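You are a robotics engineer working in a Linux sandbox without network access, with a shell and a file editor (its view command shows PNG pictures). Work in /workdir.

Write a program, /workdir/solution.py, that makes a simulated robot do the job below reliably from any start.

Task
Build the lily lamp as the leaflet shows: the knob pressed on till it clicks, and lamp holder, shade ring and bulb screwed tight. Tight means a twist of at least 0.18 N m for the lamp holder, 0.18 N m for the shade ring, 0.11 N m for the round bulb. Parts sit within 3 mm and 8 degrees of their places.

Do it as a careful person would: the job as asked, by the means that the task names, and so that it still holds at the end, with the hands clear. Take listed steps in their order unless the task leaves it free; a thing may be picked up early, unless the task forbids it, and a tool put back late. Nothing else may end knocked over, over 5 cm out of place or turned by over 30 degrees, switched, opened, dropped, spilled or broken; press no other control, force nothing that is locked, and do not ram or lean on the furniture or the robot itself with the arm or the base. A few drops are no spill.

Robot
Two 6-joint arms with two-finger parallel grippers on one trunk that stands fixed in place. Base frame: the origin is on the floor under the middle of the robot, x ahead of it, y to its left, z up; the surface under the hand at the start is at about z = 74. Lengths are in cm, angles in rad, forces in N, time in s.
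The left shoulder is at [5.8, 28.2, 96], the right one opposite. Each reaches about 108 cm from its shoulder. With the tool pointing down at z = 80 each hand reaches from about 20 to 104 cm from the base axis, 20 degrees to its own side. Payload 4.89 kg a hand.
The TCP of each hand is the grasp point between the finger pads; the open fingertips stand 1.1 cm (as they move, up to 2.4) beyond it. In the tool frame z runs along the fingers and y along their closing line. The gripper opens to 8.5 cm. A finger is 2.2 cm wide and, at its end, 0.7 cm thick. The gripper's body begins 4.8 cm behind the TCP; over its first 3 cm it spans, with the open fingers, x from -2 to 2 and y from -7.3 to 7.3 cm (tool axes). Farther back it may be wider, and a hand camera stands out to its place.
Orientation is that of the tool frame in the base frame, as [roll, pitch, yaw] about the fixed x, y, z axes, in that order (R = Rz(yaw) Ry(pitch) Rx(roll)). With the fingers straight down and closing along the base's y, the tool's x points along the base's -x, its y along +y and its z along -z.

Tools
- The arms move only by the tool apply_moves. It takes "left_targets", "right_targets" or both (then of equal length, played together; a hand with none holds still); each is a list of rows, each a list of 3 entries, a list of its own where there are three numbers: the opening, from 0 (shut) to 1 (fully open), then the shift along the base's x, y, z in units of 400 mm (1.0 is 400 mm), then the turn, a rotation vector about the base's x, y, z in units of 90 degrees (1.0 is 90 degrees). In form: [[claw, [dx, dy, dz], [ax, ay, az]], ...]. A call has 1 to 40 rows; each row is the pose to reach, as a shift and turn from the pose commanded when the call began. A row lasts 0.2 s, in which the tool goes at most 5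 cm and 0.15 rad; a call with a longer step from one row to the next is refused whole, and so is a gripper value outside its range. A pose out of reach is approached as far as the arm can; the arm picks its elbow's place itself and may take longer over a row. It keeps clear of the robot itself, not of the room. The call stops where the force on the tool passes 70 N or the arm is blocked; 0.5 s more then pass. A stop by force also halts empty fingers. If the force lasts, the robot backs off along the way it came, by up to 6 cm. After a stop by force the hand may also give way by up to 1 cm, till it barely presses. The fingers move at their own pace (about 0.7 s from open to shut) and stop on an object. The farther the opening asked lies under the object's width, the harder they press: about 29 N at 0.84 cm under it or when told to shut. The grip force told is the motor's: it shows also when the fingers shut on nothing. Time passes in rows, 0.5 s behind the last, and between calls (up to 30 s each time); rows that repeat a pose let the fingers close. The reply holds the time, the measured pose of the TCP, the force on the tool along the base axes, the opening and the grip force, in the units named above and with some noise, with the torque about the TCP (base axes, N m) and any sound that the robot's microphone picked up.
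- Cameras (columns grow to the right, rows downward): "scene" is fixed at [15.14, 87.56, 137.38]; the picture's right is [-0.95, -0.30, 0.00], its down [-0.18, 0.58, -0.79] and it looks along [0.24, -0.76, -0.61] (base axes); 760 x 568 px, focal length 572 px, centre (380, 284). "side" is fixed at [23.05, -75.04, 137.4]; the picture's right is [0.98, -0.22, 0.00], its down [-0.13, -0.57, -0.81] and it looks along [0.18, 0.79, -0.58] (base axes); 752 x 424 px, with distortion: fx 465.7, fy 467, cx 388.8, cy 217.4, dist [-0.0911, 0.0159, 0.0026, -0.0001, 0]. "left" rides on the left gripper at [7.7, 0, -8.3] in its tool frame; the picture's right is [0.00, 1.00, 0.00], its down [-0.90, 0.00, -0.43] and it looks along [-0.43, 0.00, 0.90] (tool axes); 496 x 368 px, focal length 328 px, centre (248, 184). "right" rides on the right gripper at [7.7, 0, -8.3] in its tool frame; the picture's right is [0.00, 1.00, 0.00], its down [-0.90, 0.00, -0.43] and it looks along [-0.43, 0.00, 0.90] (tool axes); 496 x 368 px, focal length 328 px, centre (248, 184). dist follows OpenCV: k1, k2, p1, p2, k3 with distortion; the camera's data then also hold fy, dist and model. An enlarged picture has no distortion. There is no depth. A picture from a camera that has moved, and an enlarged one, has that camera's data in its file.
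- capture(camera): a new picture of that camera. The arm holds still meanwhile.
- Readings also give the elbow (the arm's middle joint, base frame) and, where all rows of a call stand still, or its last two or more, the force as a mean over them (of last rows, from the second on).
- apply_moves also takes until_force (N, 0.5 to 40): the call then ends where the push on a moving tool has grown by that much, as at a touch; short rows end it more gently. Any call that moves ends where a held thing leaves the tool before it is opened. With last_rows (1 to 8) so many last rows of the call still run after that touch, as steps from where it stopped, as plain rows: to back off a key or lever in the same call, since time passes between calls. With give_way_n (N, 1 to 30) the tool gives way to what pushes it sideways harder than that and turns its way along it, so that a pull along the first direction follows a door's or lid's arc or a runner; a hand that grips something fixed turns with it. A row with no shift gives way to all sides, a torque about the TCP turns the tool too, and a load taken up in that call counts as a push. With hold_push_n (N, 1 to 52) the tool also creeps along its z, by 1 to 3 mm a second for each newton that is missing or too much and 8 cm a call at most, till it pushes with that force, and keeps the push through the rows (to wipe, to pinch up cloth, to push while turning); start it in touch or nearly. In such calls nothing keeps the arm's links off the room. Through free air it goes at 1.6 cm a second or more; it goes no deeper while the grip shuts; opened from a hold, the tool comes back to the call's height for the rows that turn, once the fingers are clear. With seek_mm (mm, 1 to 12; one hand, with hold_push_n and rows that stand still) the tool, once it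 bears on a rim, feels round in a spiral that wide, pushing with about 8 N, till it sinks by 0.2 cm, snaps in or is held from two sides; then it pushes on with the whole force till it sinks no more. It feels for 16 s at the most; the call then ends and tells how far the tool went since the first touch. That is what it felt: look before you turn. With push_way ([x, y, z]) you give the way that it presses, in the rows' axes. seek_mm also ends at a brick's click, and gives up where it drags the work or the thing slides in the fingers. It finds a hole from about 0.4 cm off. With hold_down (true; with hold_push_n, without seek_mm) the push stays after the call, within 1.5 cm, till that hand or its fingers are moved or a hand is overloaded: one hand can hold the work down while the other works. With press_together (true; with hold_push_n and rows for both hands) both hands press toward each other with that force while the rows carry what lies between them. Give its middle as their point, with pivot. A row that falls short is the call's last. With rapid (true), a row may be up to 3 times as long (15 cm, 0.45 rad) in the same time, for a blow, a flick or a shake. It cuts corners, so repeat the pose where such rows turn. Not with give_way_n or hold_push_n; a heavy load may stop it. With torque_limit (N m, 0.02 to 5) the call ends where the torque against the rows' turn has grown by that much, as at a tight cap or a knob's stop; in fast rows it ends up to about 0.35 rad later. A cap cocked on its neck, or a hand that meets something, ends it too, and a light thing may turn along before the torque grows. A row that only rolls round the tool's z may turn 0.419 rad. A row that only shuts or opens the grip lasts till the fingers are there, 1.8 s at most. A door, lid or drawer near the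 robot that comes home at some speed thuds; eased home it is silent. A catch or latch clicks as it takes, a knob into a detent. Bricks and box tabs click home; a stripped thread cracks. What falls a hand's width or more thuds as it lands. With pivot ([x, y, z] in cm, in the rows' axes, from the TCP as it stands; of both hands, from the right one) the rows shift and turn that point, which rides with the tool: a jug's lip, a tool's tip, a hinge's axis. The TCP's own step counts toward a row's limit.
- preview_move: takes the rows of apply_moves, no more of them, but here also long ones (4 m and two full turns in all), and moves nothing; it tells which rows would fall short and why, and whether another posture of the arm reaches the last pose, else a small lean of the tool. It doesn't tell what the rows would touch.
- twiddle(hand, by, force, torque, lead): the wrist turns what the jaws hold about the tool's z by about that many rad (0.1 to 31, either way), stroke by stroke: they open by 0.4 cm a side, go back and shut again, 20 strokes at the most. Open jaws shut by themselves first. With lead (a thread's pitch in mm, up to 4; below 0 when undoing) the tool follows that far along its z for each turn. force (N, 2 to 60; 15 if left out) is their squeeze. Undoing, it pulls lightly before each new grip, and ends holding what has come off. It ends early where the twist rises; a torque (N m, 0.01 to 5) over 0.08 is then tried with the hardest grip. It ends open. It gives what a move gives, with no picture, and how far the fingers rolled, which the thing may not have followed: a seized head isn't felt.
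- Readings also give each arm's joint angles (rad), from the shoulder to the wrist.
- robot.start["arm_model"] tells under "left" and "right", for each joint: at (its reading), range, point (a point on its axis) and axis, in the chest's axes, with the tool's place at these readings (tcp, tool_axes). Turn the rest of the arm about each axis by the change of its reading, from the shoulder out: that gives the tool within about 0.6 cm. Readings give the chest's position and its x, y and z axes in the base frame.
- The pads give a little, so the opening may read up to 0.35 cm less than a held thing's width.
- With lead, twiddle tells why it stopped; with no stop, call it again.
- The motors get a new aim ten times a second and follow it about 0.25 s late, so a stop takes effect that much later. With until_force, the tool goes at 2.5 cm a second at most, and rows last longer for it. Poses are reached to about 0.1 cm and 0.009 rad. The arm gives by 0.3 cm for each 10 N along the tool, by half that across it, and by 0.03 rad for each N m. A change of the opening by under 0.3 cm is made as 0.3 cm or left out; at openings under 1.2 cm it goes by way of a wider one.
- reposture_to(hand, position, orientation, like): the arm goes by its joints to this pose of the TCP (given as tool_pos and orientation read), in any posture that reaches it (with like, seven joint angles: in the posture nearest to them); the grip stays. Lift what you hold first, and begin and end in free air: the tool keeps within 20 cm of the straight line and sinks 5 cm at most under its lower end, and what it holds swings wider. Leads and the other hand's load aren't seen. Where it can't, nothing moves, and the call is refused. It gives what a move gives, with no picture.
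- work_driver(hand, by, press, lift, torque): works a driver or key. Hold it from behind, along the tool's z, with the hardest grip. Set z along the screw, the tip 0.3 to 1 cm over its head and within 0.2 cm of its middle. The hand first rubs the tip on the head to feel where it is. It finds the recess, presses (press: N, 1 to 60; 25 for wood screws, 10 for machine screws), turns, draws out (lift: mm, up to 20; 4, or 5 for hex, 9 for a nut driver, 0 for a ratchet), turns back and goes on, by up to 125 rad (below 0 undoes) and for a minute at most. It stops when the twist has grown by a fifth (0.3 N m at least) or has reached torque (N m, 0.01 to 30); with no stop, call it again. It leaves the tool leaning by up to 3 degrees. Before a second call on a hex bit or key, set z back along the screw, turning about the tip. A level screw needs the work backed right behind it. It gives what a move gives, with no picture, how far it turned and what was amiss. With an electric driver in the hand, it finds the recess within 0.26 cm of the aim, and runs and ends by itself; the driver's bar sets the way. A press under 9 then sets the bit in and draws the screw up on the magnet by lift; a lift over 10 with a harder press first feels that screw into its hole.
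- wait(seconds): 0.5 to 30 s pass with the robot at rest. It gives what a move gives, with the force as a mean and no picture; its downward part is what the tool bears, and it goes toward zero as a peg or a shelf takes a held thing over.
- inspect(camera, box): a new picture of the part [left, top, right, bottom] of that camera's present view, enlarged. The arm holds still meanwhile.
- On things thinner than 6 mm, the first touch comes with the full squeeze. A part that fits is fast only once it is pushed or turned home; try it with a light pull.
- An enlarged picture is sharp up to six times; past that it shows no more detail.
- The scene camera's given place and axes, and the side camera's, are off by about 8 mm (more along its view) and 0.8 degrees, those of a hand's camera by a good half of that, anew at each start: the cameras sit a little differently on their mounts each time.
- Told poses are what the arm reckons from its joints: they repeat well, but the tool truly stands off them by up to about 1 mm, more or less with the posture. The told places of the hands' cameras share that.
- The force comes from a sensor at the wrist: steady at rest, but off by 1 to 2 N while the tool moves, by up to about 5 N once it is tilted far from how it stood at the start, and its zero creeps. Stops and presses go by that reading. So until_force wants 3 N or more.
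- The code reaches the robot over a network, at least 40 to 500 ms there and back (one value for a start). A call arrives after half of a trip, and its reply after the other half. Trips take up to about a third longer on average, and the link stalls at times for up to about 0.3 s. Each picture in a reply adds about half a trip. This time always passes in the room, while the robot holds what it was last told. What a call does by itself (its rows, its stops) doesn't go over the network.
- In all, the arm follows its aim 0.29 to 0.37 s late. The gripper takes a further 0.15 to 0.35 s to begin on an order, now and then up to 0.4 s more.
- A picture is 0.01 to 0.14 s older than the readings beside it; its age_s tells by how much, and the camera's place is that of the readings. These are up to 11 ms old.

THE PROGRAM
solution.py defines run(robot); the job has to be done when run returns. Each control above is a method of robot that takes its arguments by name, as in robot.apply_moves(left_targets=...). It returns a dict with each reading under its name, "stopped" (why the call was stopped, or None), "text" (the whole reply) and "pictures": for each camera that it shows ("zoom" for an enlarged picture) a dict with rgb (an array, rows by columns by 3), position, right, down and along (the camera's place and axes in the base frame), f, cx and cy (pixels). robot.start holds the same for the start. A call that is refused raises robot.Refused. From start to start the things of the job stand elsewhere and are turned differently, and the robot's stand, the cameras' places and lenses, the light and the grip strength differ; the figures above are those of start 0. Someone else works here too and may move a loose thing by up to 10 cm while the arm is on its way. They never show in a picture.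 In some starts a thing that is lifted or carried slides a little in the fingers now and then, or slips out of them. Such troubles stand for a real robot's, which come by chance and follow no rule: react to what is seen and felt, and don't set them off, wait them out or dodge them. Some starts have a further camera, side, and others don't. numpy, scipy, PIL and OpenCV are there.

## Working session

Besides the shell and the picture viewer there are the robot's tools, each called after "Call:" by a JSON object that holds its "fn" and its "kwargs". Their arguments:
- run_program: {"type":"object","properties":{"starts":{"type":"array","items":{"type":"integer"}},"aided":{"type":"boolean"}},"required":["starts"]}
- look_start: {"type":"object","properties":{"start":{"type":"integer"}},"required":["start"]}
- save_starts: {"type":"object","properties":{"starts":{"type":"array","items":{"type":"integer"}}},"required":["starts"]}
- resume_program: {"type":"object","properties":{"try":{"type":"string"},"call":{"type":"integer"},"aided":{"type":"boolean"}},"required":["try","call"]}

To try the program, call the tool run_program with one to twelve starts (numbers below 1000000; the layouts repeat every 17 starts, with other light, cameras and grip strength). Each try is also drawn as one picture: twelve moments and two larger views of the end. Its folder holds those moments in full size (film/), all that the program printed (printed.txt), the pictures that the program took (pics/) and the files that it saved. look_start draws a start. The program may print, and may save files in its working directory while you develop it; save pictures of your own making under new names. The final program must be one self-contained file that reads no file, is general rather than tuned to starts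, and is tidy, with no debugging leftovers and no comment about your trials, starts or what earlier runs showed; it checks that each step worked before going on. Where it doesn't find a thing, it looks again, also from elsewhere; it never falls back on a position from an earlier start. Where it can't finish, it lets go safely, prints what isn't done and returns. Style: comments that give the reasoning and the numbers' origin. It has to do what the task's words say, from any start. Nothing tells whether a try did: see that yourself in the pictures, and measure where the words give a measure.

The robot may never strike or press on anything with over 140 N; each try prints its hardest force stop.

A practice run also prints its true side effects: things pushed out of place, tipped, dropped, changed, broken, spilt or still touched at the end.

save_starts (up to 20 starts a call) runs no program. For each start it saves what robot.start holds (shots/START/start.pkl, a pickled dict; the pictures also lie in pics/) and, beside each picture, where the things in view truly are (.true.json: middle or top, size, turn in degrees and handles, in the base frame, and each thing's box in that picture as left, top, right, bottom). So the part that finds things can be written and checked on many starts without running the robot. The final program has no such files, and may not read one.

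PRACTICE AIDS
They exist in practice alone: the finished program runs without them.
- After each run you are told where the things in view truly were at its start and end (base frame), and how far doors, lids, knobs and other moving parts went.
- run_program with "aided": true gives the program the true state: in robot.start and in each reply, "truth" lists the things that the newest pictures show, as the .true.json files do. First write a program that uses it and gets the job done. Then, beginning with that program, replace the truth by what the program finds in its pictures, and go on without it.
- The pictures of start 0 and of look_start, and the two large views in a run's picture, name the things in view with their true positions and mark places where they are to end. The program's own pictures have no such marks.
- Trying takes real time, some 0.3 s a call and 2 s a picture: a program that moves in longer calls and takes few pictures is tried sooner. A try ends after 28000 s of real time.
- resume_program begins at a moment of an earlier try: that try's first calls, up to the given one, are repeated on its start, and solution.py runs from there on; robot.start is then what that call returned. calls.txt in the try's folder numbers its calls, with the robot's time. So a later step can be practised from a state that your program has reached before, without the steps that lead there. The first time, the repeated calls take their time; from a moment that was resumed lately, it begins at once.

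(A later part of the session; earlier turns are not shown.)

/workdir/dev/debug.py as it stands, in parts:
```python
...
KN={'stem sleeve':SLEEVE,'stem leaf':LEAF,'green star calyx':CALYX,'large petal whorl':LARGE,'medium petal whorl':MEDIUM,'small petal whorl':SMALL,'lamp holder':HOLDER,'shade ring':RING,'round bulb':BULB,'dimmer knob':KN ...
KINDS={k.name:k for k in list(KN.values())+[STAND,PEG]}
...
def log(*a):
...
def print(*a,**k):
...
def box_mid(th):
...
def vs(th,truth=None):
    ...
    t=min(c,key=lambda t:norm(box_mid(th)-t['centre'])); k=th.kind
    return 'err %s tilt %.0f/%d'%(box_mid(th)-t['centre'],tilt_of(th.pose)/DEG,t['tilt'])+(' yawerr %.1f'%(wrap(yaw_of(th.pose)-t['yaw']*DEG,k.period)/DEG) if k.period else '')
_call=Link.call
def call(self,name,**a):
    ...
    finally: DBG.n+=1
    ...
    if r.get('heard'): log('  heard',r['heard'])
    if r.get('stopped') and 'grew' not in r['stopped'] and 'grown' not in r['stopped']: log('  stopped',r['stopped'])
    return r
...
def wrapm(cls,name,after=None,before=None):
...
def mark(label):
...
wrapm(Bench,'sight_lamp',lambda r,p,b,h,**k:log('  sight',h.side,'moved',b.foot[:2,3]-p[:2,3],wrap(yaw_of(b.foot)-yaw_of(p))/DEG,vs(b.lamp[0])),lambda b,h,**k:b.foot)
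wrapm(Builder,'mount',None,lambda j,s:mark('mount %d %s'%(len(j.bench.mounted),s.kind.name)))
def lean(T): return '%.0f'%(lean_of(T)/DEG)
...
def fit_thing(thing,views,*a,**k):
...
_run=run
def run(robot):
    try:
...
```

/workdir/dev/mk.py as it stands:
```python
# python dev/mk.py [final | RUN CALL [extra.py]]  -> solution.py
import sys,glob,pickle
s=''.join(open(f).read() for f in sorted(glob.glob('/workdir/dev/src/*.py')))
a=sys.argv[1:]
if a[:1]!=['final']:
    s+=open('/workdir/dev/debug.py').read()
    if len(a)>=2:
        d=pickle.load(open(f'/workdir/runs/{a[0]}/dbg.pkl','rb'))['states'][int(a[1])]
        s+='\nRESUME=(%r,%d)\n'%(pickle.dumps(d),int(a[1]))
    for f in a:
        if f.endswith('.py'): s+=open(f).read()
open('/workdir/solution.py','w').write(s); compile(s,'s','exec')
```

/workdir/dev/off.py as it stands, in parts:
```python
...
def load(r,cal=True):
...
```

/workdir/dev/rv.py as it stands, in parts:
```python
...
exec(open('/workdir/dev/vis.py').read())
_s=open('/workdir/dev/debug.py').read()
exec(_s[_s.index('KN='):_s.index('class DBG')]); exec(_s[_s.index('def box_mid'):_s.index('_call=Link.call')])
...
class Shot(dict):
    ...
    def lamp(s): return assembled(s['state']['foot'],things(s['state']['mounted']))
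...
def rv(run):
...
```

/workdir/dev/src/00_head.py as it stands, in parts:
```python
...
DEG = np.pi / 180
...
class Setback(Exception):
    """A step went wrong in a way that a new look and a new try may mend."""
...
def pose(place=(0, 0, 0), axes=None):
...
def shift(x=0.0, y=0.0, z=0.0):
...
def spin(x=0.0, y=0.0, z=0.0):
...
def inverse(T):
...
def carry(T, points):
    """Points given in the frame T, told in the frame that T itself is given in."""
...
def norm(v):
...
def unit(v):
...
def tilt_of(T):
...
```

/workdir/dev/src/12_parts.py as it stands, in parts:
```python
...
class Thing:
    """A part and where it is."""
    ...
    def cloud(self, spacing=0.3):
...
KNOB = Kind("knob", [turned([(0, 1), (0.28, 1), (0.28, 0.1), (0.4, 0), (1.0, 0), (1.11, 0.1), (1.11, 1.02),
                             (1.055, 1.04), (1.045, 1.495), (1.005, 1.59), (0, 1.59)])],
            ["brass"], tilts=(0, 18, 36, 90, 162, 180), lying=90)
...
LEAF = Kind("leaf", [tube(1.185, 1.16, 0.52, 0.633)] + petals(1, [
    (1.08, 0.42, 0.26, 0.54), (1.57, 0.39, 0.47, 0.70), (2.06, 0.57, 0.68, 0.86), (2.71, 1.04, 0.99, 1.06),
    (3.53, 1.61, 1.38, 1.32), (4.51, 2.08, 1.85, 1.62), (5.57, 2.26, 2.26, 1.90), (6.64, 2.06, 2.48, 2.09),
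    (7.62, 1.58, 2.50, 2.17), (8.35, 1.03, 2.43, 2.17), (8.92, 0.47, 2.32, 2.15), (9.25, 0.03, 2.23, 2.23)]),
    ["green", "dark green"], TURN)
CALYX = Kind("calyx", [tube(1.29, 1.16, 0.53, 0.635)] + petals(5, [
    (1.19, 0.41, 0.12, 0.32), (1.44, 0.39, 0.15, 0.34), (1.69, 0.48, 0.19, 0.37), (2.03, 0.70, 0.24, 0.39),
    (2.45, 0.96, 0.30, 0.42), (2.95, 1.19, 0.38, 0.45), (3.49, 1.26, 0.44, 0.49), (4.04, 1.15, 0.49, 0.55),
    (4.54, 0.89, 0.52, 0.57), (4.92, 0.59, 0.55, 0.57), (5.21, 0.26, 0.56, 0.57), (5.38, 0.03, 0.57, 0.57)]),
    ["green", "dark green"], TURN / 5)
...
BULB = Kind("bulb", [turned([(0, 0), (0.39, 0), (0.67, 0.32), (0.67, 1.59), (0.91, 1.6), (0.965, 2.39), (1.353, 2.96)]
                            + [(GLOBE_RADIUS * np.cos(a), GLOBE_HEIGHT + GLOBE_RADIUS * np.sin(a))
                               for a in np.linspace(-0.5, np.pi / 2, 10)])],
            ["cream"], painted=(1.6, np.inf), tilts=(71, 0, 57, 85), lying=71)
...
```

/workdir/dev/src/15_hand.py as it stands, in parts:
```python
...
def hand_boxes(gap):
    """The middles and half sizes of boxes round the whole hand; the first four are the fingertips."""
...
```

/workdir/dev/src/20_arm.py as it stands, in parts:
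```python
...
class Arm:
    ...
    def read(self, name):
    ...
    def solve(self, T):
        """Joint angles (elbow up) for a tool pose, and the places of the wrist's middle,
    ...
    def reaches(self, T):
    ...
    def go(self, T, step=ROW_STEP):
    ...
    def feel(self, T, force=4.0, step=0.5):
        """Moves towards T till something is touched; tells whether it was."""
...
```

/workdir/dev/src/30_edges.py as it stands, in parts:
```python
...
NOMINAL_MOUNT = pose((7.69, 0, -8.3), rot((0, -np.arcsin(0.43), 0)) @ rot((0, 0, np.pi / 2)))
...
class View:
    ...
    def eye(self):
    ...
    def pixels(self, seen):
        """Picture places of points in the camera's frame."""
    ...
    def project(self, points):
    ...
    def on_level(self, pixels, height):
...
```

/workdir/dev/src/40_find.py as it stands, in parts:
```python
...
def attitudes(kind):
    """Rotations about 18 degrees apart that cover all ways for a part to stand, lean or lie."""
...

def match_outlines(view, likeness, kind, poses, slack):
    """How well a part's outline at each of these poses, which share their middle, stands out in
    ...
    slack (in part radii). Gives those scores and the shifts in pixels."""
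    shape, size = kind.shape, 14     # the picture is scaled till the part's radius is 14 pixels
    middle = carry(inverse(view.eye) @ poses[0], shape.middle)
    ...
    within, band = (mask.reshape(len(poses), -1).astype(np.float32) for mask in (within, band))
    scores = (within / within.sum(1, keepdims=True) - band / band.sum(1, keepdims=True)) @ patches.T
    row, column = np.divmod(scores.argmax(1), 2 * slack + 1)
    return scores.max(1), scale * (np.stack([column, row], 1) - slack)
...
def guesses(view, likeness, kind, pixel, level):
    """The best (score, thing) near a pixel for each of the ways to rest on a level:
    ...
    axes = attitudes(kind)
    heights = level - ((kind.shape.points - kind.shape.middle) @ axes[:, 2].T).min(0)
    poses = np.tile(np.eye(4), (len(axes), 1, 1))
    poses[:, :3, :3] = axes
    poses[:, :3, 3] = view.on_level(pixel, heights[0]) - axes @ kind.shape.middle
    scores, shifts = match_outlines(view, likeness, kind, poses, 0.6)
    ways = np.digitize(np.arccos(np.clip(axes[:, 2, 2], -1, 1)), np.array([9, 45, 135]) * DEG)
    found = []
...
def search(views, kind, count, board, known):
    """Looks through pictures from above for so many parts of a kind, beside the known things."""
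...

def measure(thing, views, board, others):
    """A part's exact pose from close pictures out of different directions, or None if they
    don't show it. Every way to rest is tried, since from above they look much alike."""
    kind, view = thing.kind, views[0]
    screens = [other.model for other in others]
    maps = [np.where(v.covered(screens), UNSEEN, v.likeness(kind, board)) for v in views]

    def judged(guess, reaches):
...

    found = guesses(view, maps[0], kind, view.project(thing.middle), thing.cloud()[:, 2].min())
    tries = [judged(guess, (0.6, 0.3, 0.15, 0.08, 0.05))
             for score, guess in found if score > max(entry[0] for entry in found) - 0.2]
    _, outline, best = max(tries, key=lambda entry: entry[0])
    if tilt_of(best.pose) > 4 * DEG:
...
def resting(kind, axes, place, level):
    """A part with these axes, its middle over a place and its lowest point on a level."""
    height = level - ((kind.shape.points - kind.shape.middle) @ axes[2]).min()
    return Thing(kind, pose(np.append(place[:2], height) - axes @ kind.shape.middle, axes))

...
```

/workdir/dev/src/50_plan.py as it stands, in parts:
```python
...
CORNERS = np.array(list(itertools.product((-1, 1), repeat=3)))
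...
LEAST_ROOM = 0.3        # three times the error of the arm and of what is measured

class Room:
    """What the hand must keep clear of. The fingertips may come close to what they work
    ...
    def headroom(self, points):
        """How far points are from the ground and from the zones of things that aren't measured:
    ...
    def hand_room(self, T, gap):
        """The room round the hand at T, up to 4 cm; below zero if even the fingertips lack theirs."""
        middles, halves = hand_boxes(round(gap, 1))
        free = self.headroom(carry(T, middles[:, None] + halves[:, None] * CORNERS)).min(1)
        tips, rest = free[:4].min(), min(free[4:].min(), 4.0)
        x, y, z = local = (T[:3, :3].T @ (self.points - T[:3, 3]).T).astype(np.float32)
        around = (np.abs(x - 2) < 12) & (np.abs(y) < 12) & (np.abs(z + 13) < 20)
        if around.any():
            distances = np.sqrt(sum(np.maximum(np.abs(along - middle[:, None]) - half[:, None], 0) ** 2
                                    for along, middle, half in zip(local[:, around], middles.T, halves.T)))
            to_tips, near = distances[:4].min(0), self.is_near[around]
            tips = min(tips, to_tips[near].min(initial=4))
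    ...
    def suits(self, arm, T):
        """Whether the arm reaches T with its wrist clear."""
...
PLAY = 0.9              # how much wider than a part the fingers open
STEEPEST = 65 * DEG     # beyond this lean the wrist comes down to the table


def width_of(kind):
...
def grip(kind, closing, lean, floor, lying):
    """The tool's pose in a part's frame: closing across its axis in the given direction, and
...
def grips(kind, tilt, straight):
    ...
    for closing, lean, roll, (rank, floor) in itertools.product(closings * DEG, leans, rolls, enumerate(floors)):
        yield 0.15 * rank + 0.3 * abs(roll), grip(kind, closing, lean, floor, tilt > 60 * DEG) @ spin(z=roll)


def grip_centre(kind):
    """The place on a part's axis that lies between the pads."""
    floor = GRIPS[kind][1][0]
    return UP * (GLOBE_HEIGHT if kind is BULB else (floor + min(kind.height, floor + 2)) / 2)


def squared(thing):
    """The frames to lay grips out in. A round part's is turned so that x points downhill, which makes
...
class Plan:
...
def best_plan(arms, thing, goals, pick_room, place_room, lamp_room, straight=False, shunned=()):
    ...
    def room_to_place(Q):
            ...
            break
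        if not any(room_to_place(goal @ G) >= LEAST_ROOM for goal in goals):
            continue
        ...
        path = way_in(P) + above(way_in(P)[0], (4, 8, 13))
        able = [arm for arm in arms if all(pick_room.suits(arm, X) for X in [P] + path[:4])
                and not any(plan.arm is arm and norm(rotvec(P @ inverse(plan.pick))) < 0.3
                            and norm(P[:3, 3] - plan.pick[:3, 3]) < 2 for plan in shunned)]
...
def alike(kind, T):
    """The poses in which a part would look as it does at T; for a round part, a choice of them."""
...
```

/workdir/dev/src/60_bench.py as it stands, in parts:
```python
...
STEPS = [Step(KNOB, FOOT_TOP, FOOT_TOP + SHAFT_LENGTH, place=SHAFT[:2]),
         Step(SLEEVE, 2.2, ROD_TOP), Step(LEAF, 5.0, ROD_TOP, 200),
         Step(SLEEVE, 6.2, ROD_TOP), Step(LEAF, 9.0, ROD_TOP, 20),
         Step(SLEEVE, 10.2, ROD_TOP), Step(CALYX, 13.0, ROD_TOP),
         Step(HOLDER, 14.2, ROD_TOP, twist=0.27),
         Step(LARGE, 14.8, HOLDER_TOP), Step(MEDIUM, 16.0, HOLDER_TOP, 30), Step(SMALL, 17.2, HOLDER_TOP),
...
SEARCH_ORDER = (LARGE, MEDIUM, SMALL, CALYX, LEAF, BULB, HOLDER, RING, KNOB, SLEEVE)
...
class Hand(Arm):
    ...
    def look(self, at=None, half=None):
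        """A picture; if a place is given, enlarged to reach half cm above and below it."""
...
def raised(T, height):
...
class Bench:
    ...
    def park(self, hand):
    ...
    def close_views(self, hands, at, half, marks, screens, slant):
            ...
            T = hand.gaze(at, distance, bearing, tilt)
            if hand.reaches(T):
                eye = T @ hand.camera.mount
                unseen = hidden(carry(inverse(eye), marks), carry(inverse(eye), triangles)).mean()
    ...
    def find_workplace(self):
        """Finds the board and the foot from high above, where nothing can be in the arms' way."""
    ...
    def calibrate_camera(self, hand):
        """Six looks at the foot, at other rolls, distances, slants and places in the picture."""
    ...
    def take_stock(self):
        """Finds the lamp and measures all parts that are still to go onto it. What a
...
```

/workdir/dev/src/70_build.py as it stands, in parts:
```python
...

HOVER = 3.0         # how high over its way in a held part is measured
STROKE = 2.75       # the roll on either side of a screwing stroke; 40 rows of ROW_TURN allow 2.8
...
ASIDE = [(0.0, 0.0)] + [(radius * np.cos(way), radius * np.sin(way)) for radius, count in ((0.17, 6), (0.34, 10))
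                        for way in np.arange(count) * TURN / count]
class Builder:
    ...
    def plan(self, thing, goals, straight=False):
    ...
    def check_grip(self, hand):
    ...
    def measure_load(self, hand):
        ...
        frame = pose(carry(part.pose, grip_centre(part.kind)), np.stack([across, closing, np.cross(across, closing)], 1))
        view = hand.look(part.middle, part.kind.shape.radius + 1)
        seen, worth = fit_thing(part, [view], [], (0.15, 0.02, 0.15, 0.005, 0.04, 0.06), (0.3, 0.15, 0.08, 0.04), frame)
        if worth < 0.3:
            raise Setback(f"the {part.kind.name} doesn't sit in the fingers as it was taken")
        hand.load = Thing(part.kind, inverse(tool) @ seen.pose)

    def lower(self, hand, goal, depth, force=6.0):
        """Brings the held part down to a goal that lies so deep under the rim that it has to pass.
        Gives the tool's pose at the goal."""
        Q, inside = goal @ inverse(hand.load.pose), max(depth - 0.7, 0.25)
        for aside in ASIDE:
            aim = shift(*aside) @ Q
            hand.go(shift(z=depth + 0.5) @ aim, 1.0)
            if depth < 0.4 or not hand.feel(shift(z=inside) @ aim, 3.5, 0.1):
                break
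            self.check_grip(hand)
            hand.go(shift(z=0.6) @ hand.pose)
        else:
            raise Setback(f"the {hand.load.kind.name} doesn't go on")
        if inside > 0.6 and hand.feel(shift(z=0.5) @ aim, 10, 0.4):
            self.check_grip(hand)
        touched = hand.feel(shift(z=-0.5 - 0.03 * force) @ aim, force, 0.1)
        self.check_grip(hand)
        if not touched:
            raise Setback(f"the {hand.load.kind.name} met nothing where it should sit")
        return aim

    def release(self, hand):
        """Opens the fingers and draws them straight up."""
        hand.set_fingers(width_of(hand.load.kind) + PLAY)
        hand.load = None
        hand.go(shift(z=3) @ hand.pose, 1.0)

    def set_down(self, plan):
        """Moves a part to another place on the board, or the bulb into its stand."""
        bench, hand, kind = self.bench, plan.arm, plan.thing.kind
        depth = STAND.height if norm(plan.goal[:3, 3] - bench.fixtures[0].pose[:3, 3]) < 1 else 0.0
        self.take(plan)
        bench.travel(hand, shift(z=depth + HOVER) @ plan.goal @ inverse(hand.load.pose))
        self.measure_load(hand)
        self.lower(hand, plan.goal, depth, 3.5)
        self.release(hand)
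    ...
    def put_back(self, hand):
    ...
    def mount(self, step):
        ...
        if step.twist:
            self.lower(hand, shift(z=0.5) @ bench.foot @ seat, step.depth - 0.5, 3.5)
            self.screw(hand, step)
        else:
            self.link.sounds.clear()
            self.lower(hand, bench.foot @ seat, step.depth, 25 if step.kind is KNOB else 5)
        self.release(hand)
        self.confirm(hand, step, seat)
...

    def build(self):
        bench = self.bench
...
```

```bash
cd /workdir && cp -r dev/src /tmp/src_old && python - <<'E'
p='/workdir/dev/src/40_find.py'; s=open(p).read()
a=s.index("def match_outlines"); b=s.index("    shape, size = kind.shape, 14")
s=s[:a]+'''def about_middle(kind, axes, middles):
    """The poses of a part with these axes and middles."""
    poses = np.tile(np.eye(4), (len(axes), 1, 1))
    poses[:, :3, :3], poses[:, :3, 3] = axes, middles - axes @ kind.shape.middle
    return poses


def depth_below_middle(kind, axes):
    return -((kind.shape.points - kind.shape.middle) @ axes[..., 2, :].T).min(0)


def match_outlines(view, likeness, kind, poses, slack):
    """How well a part's outline at each of these poses, which share their middle, matches the likeness,
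    at the best shift of up to slack (in part radii). Half of a score is for standing out against a band
    around it, half for leaving nothing nearby unexplained. Gives the scores and the shifts in pixels."""
'''+s[b:]
s=s.replace("""    scores = (within / within.sum(1, keepdims=True) - band / band.sum(1, keepdims=True)) @ patches.T
""","""    contrast = (within / within.sum(1, keepdims=True) - band / band.sum(1, keepdims=True)) @ patches.T
    within -= within.mean(1, keepdims=True)
    spread = norm(within)[:, None]
    scores = (contrast + within @ patches.T / spread / np.maximum(spread, side * patches.std(1))) / 2
""")
s=s.replace("""    heights = level - ((kind.shape.points - kind.shape.middle) @ axes[:, 2].T).min(0)
    poses = np.tile(np.eye(4), (len(axes), 1, 1))
    poses[:, :3, :3] = axes
    poses[:, :3, 3] = view.on_level(pixel, heights[0]) - axes @ kind.shape.middle
    scores, shifts = match_outlines(view, likeness, kind, poses, 0.6)
""","""    heights = level + depth_below_middle(kind, axes)
    scores, shifts = match_outlines(view, likeness, kind, about_middle(kind, axes, view.on_level(pixel, heights[0])), 0.6)
""")
s=s.replace("""    height = level - ((kind.shape.points - kind.shape.middle) @ axes[2]).min()
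    return Thing(kind, pose(np.append(place[:2], height) - axes @ kind.shape.middle, axes))""","""    middle = np.append(place[:2], level + depth_below_middle(kind, axes))
    return Thing(kind, pose(middle - axes @ kind.shape.middle, axes))""")
s=s.replace('''def measure(thing, views, board, others):''','''def suggestions(views, maps, kind, middle):
    """A few clearly different poses for a part near a middle that match its outline in all views."""
    axes, total, normal, pull = attitudes(kind), 0, 0, 0
    for view, likeness in zip(views, maps):
        scores, shifts = match_outlines(view, likeness, kind, about_middle(kind, axes, middle), 0.7)
        rays = view.rays(view.project(middle) + shifts)
        across = np.eye(3) - rays[:, :, None] * rays[:, None]
        total, normal, pull = total + scores / len(views), normal + across, pull + across @ view.eye[:3, 3]
    poses = about_middle(kind, axes, np.linalg.solve(normal, pull[..., None])[..., 0])    # where the rays meet
    telling, chosen = ([0, 2] if kind is LEAF else [2]), []
    for i in np.argsort(-total):
        if len(chosen) < 5 and total[i] > total.max() - 0.2 and all(
                (axes[i] * T[:3, :3]).sum(0)[telling].min() < np.cos(30 * DEG) for T in chosen):
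            chosen.append(poses[i])
    return [Thing(kind, T) for T in chosen]


def measure(thing, views, board, others):''')
s=s.replace("""    kind, view = thing.kind, views[0]
    screens = [other.model for other in others]
""","""    kind, screens = thing.kind, [other.model for other in others]
""")
s=s.replace("""    found = guesses(view, maps[0], kind, view.project(thing.middle), thing.cloud()[:, 2].min())
    tries = [judged(guess, (0.6, 0.3, 0.15, 0.08, 0.05))
             for score, guess in found if score > max(entry[0] for entry in found) - 0.2]
""","""    tries = [judged(guess, (0.6, 0.3, 0.15, 0.08, 0.05)) for guess in suggestions(views, maps, kind, thing.middle)]
""")
open(p,'w').write(s)
p='/workdir/dev/debug.py'; s=open(p).read()
s=s.replace("""    return 'err %s tilt %.0f/%d'%(box_mid(th)-t['centre'],""","""    if k is CALYX: th=min([Thing(k,T) for T in alike(k,th.pose)],key=lambda o:norm(box_mid(o)-t['centre']))
    return 'err %s tilt %.0f/%d'%(box_mid(th)-t['centre'],""")
s=s.replace("if r.get('stopped') and 'grew' not in r['stopped'] and 'grown' not in r['stopped']","if r.get('stopped') and 'grew' not in r['stopped'] and 'as much as was asked' not in r['stopped']")
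open(p,'w').write(s)
E
cat > dev/t_measure.py <<'E'
# search + measure on recorded runs; prints only the doubtful ones
exec(open('/workdir/dev/rv.py').read())
import re
def num(s): return np.array([float(x) for x in s.split()])
for run in sys.argv[1:]:
    S=rv(run); d=glob.glob(f'/workdir/runs/*{run}')[-1]; lines=open(d+'/log.txt').read().split('\n')
    end=[int(l.split()[0]) for l in lines if re.search(r' stock \d',l)][0]
    st=[s for n,s in S.items() if n>end][0]; B=st.board; out=[]; t0=time.time()
    V=[s.view for n,s in S.items() if s['tag']=='survey' and n<end][:6]; known=st.lamp[:1]
    truth={(t['name'],tuple(np.round(t['centre']))):t for n,s in S.items() if n<end for t in s['truth']}.values()
    for kind in SEARCH_ORDER: known+=search(V,kind,sum(s.kind is kind for s in STEPS),B,known)
    for g in known[1:]:
        e=min(norm(box_mid(g)-t['centre']) for t in truth if KN.get(t['name']) is g.kind)
        if e>(1.6 if g.kind is not LEAF else 2.2): out.append(f'SEARCH {g.kind.name} {g.middle} off {e:.1f}')
    if len(known)<14: out.append(f'SEARCH found {len(known)-1}')
    worst=0
    for l in lines:
        m=re.match(r'\s*(\d+) +\S+ examine (.*?) \[(.*?)\]',l)
        if not m or int(m[1])>end: continue
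        n=int(m[1]); kind=KINDS[m[2]]; mid=num(m[3]); sh=[s for k,s in S.items() if k<=n][-2:]
        g=Thing(kind,pose(mid-kind.shape.middle)); near=st.lamp[:1]+st.fixtures+[o for o in st.loose if 1.5<norm(o.middle-mid)<25 and not(o.kind is kind and norm(o.middle-mid)<3.5)]
        r=measure(g,[s.view for s in sh],B,near)
        if r is None: out.append(f'{n} {kind.name} None'); continue
        t=min([t for t in truth if KN.get(t['name']) is kind],key=lambda t:norm(mid-t['centre']))
        e=min(norm(box_mid(Thing(kind,T))-t['centre']) for T in (alike(kind,r.pose) if kind is CALYX else [r.pose])); tt=t['tilt'] if not kind.reversible else min(t['tilt'],180-t['tilt'])
        if e>0.25 or abs(tilt_of(r.pose)/DEG-tt)>2.5: out.append(f'{n} {kind.name} {vs(r,truth)}')
        worst=max(worst,e)
    print(run,'worst %.2f'%worst,'%.0fs'%(time.time()-t0),*out,sep=' | ',flush=True)
E
export OMP_NUM_THREADS=1; python dev/t_measure.py 016_start17 016_start22 & python dev/t_measure.py 016_start26 016_start29; wait
```

```text
016_start26 | worst 0.18 | 17s
016_start17 | worst 0.13 | 19s
016_start29 | worst 0.11 | 17s
016_start22 | worst 0.10 | 16s
```

```bash
cd /workdir && python - <<'E'
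p='/workdir/dev/src/50_plan.py'; s=open(p).read()
s=s.replace("""        yield 0.15 * rank + 0.3 * abs(roll), grip(kind, closing, lean, floor, tilt > 60 * DEG) @ spin(z=roll)
""","""        yield 0.15 * rank + 0.3 * abs(roll), grip(kind, closing, lean, floor, tilt > 60 * DEG) @ spin(z=roll)


def spares_petals(kind, G):
    \"\"\"Whether the shut fingers touch only the hub. If they met a petal, they would turn the part.\"\"\"
    cloud = kind.shape.cloud(0.15)
    reach = norm(cloud[:, :2])
    petals = cloud[(reach > width_of(kind) / 2 + 0.1) & (reach < 4.5)]
    return not kind.period or box_distances(carry(inverse(G), petals).T, width_of(kind)).min() > 0.08
""")
a=s.index("        middles, halves = hand_boxes(round(gap, 1))\n        free"); b=s.index("            to_tips, near =")
s=s[:a]+"""        middles, halves = hand_boxes(round(gap, 1))
        free = self.headroom(carry(T, middles[:, None] + halves[:, None] * CORNERS)).min(1)
        tips, rest = free[:4].min(), min(free[4:].min(), 4.0)
        x, y, z = local = (T[:3, :3].T @ (self.points - T[:3, 3]).T).astype(np.float32)
        around = (np.abs(x - 2) < 12) & (np.abs(y) < 12) & (np.abs(z + 13) < 20)
        if around.any():
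            distances = box_distances(local[:, around], gap)
"""+s[b:]
s=s.replace("""class Room:""","""def box_distances(coordinates, gap):
    \"\"\"How far each of the hand's boxes is from points, whose x, y and z in the tool's frame are given.\"\"\"
    middles, halves = hand_boxes(round(gap, 1))
    return np.sqrt(sum(np.maximum(np.abs(along - middle[:, None]) - half[:, None], 0) ** 2
                       for along, middle, half in zip(coordinates, middles.T, halves.T)))


class Room:""")
s=s.replace("        if not any(room_to_place(goal @ G) >= LEAST_ROOM for goal in goals):","        if not spares_petals(kind, G) or not any(room_to_place(goal @ G) >= LEAST_ROOM for goal in goals):")
s=s.replace("""        able = [arm for arm in arms if all(pick_room.suits(arm, X) for X in [P] + path[:4])
""","""        able = [arm for arm in arms if arm.sign * P[1, 3] < FARTHEST_ACROSS and all(pick_room.suits(arm, X) for X in [P] + path[:4])
""")
s=s.replace("""STEEPEST = 65 * DEG     # beyond this lean the wrist comes down to the table
""","""STEEPEST = 65 * DEG     # beyond this lean the wrist comes down to the table
FARTHEST_ACROSS = 30    # farther to the other side, a hand meets the other arm
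""")
open(p,'w').write(s)

p='/workdir/dev/src/60_bench.py'; s=open(p).read()
s=s.replace("""            if hand.reaches(T):
                eye =""","""            if hand.reaches(T) and hand.sign * T[1, 3] < FARTHEST_ACROSS:
                eye =""")
open(p,'w').write(s)

p='/workdir/dev/src/70_build.py'; s=open(p).read()
a=s.index("        view = hand.look(part.middle, part.kind.shape.radius + 1)"); b=s.index("    def release(")
s=s[:a]+'''        view = hand.look(part.middle, part.kind.shape.radius + 1)

        def fitted(change):
            guess = Thing(part.kind, frame @ change @ inverse(frame) @ part.pose)
            return fit_thing(guess, [view], [], (0.2, 0.02, 0.2, 0.005, 0.06, 0.1), (0.3, 0.15, 0.08, 0.04), frame)

        seen, worth = fitted(np.eye(4))
        if worth < 0.7:
            changes = [change for way in (-1, 1) for change in (
                shift(x=0.5 * way), shift(z=0.5 * way), spin(y=0.15 * way), spin(z=0.12 * way), spin(z=0.25 * way))]
            seen, worth = max([(seen, worth + 0.03)] + [fitted(change) for change in changes], key=lambda entry: entry[1])
        if worth < 0.4:
            raise Setback(f"the {part.kind.name} doesn't sit in the fingers as it was taken")
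        # One picture tells the distance only by the size, to about 2 mm. Unless the part has
        # plainly slid, the distance at which it was taken is the better guess.
        slide, ray = carry(seen.pose, grip_centre(part.kind)) - frame[:3, 3], unit(frame[:3, 3] - view.eye[:3, 3])
        doubtful = ray * (ray @ slide) * (norm(slide) < 0.25)
        hand.load = Thing(part.kind, inverse(tool) @ shift(*-doubtful) @ seen.pose)

    def sink(self, hand, aim, legs):
        """Goes down over the tool pose aim till the part touches, in legs of (height over
        the aim, force, step). Gives the height at the touch."""
        for height, force, step in legs:
            touched = hand.feel(shift(z=height) @ aim, force, step)
            self.check_grip(hand)
            if touched:
                return hand.pose[2, 3] - aim[2, 3]
        raise Setback(f"the {hand.load.kind.name} met nothing where it should sit")

    def lower(self, hand, goal, depth):
        """Brings the held part down to a goal that lies so deep under the rim that it has to pass.

        A stop takes effect a quarter of a second late, so the steps are short where a touch is
        expected: the foot tips over at 4 N sideways on the rod's top."""
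        kind = hand.load.kind
        if kind is KNOB:
            legs = [(-1.4, 25, 0.1)]    # it clicks at 10 to 20 N, under which the arm gives 0.6
        else:
            legs = [(depth - 0.7, 3.5, 0.1), (0.5, 10, 0.4)] * (depth > 1.4) + [(-0.7, 4, 0.1)]
        for aside in ASIDE:
            aim = shift(*aside) @ goal @ inverse(hand.load.pose)
            hand.go(shift(z=depth + 0.5) @ aim, 1.0)
            if self.sink(hand, aim, legs) < max(0.3, 0.5 - depth):
                return
            hand.go(raised(hand.pose, aim[2, 3] + depth + 0.5), 1.0)
        raise Setback(f"the {kind.name} doesn't go on")

'''+s[b:]
s=s.replace("        self.lower(hand, plan.goal, depth, 3.5)","        self.lower(hand, plan.goal, depth)")
s=s.replace("""            self.lower(hand, shift(z=0.5) @ bench.foot @ seat, step.depth - 0.5, 3.5)
""","""            self.lower(hand, shift(z=step.depth - 0.1) @ bench.foot @ seat, 0.1) if step.kind is not BULB else self.lower(hand, shift(z=0.5) @ bench.foot @ seat, step.depth - 0.5)
""")
s=s.replace("""            self.link.sounds.clear()
            self.lower(hand, bench.foot @ seat, step.depth, 25 if step.kind is KNOB else 5)
""","""            self.lower(hand, bench.foot @ seat, step.depth)
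""")
a=s.index("    def build(self):"); b=s.index("def run(")
s=s[:a]+'''    def put_all_back(self):
        for hand in self.bench.hands:
            if hand.load:
                self.put_back(hand)

    def build(self):
        bench = self.bench
        for _ in range(ATTEMPTS):
            try:
                self.put_all_back()
                if bench.foot is None:
                    bench.find_workplace()
                for hand in bench.hands:
                    if hand.camera.mount is NOMINAL_MOUNT:
                        bench.calibrate_camera(hand)
                bench.take_stock()
                while len(bench.mounted) < len(STEPS):
                    self.mount(STEPS[len(bench.mounted)])
                break
            except Setback as setback:
                print(f"Setback: {setback}.")
        self.put_all_back()
        for hand in bench.hands:
            bench.park(hand)


'''+s[b:]
s=s.replace("HOVER = 3.0 ","ATTEMPTS = 3\nHOVER = 3.0 ")
open(p,'w').write(s)
p='/workdir/dev/debug.py'; s=open(p).read()
s=s.replace("wrapm(Builder,'mount',","wrapm(Builder,'put_back',None,lambda j,h:mark('put_back'))\nwrapm(Builder,'screw',None,lambda j,h,s:mark('screw'))\nwrapm(Builder,'mount',")
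open(p,'w').write(s)
E
python dev/mk.py
```

```text
(no output)
```

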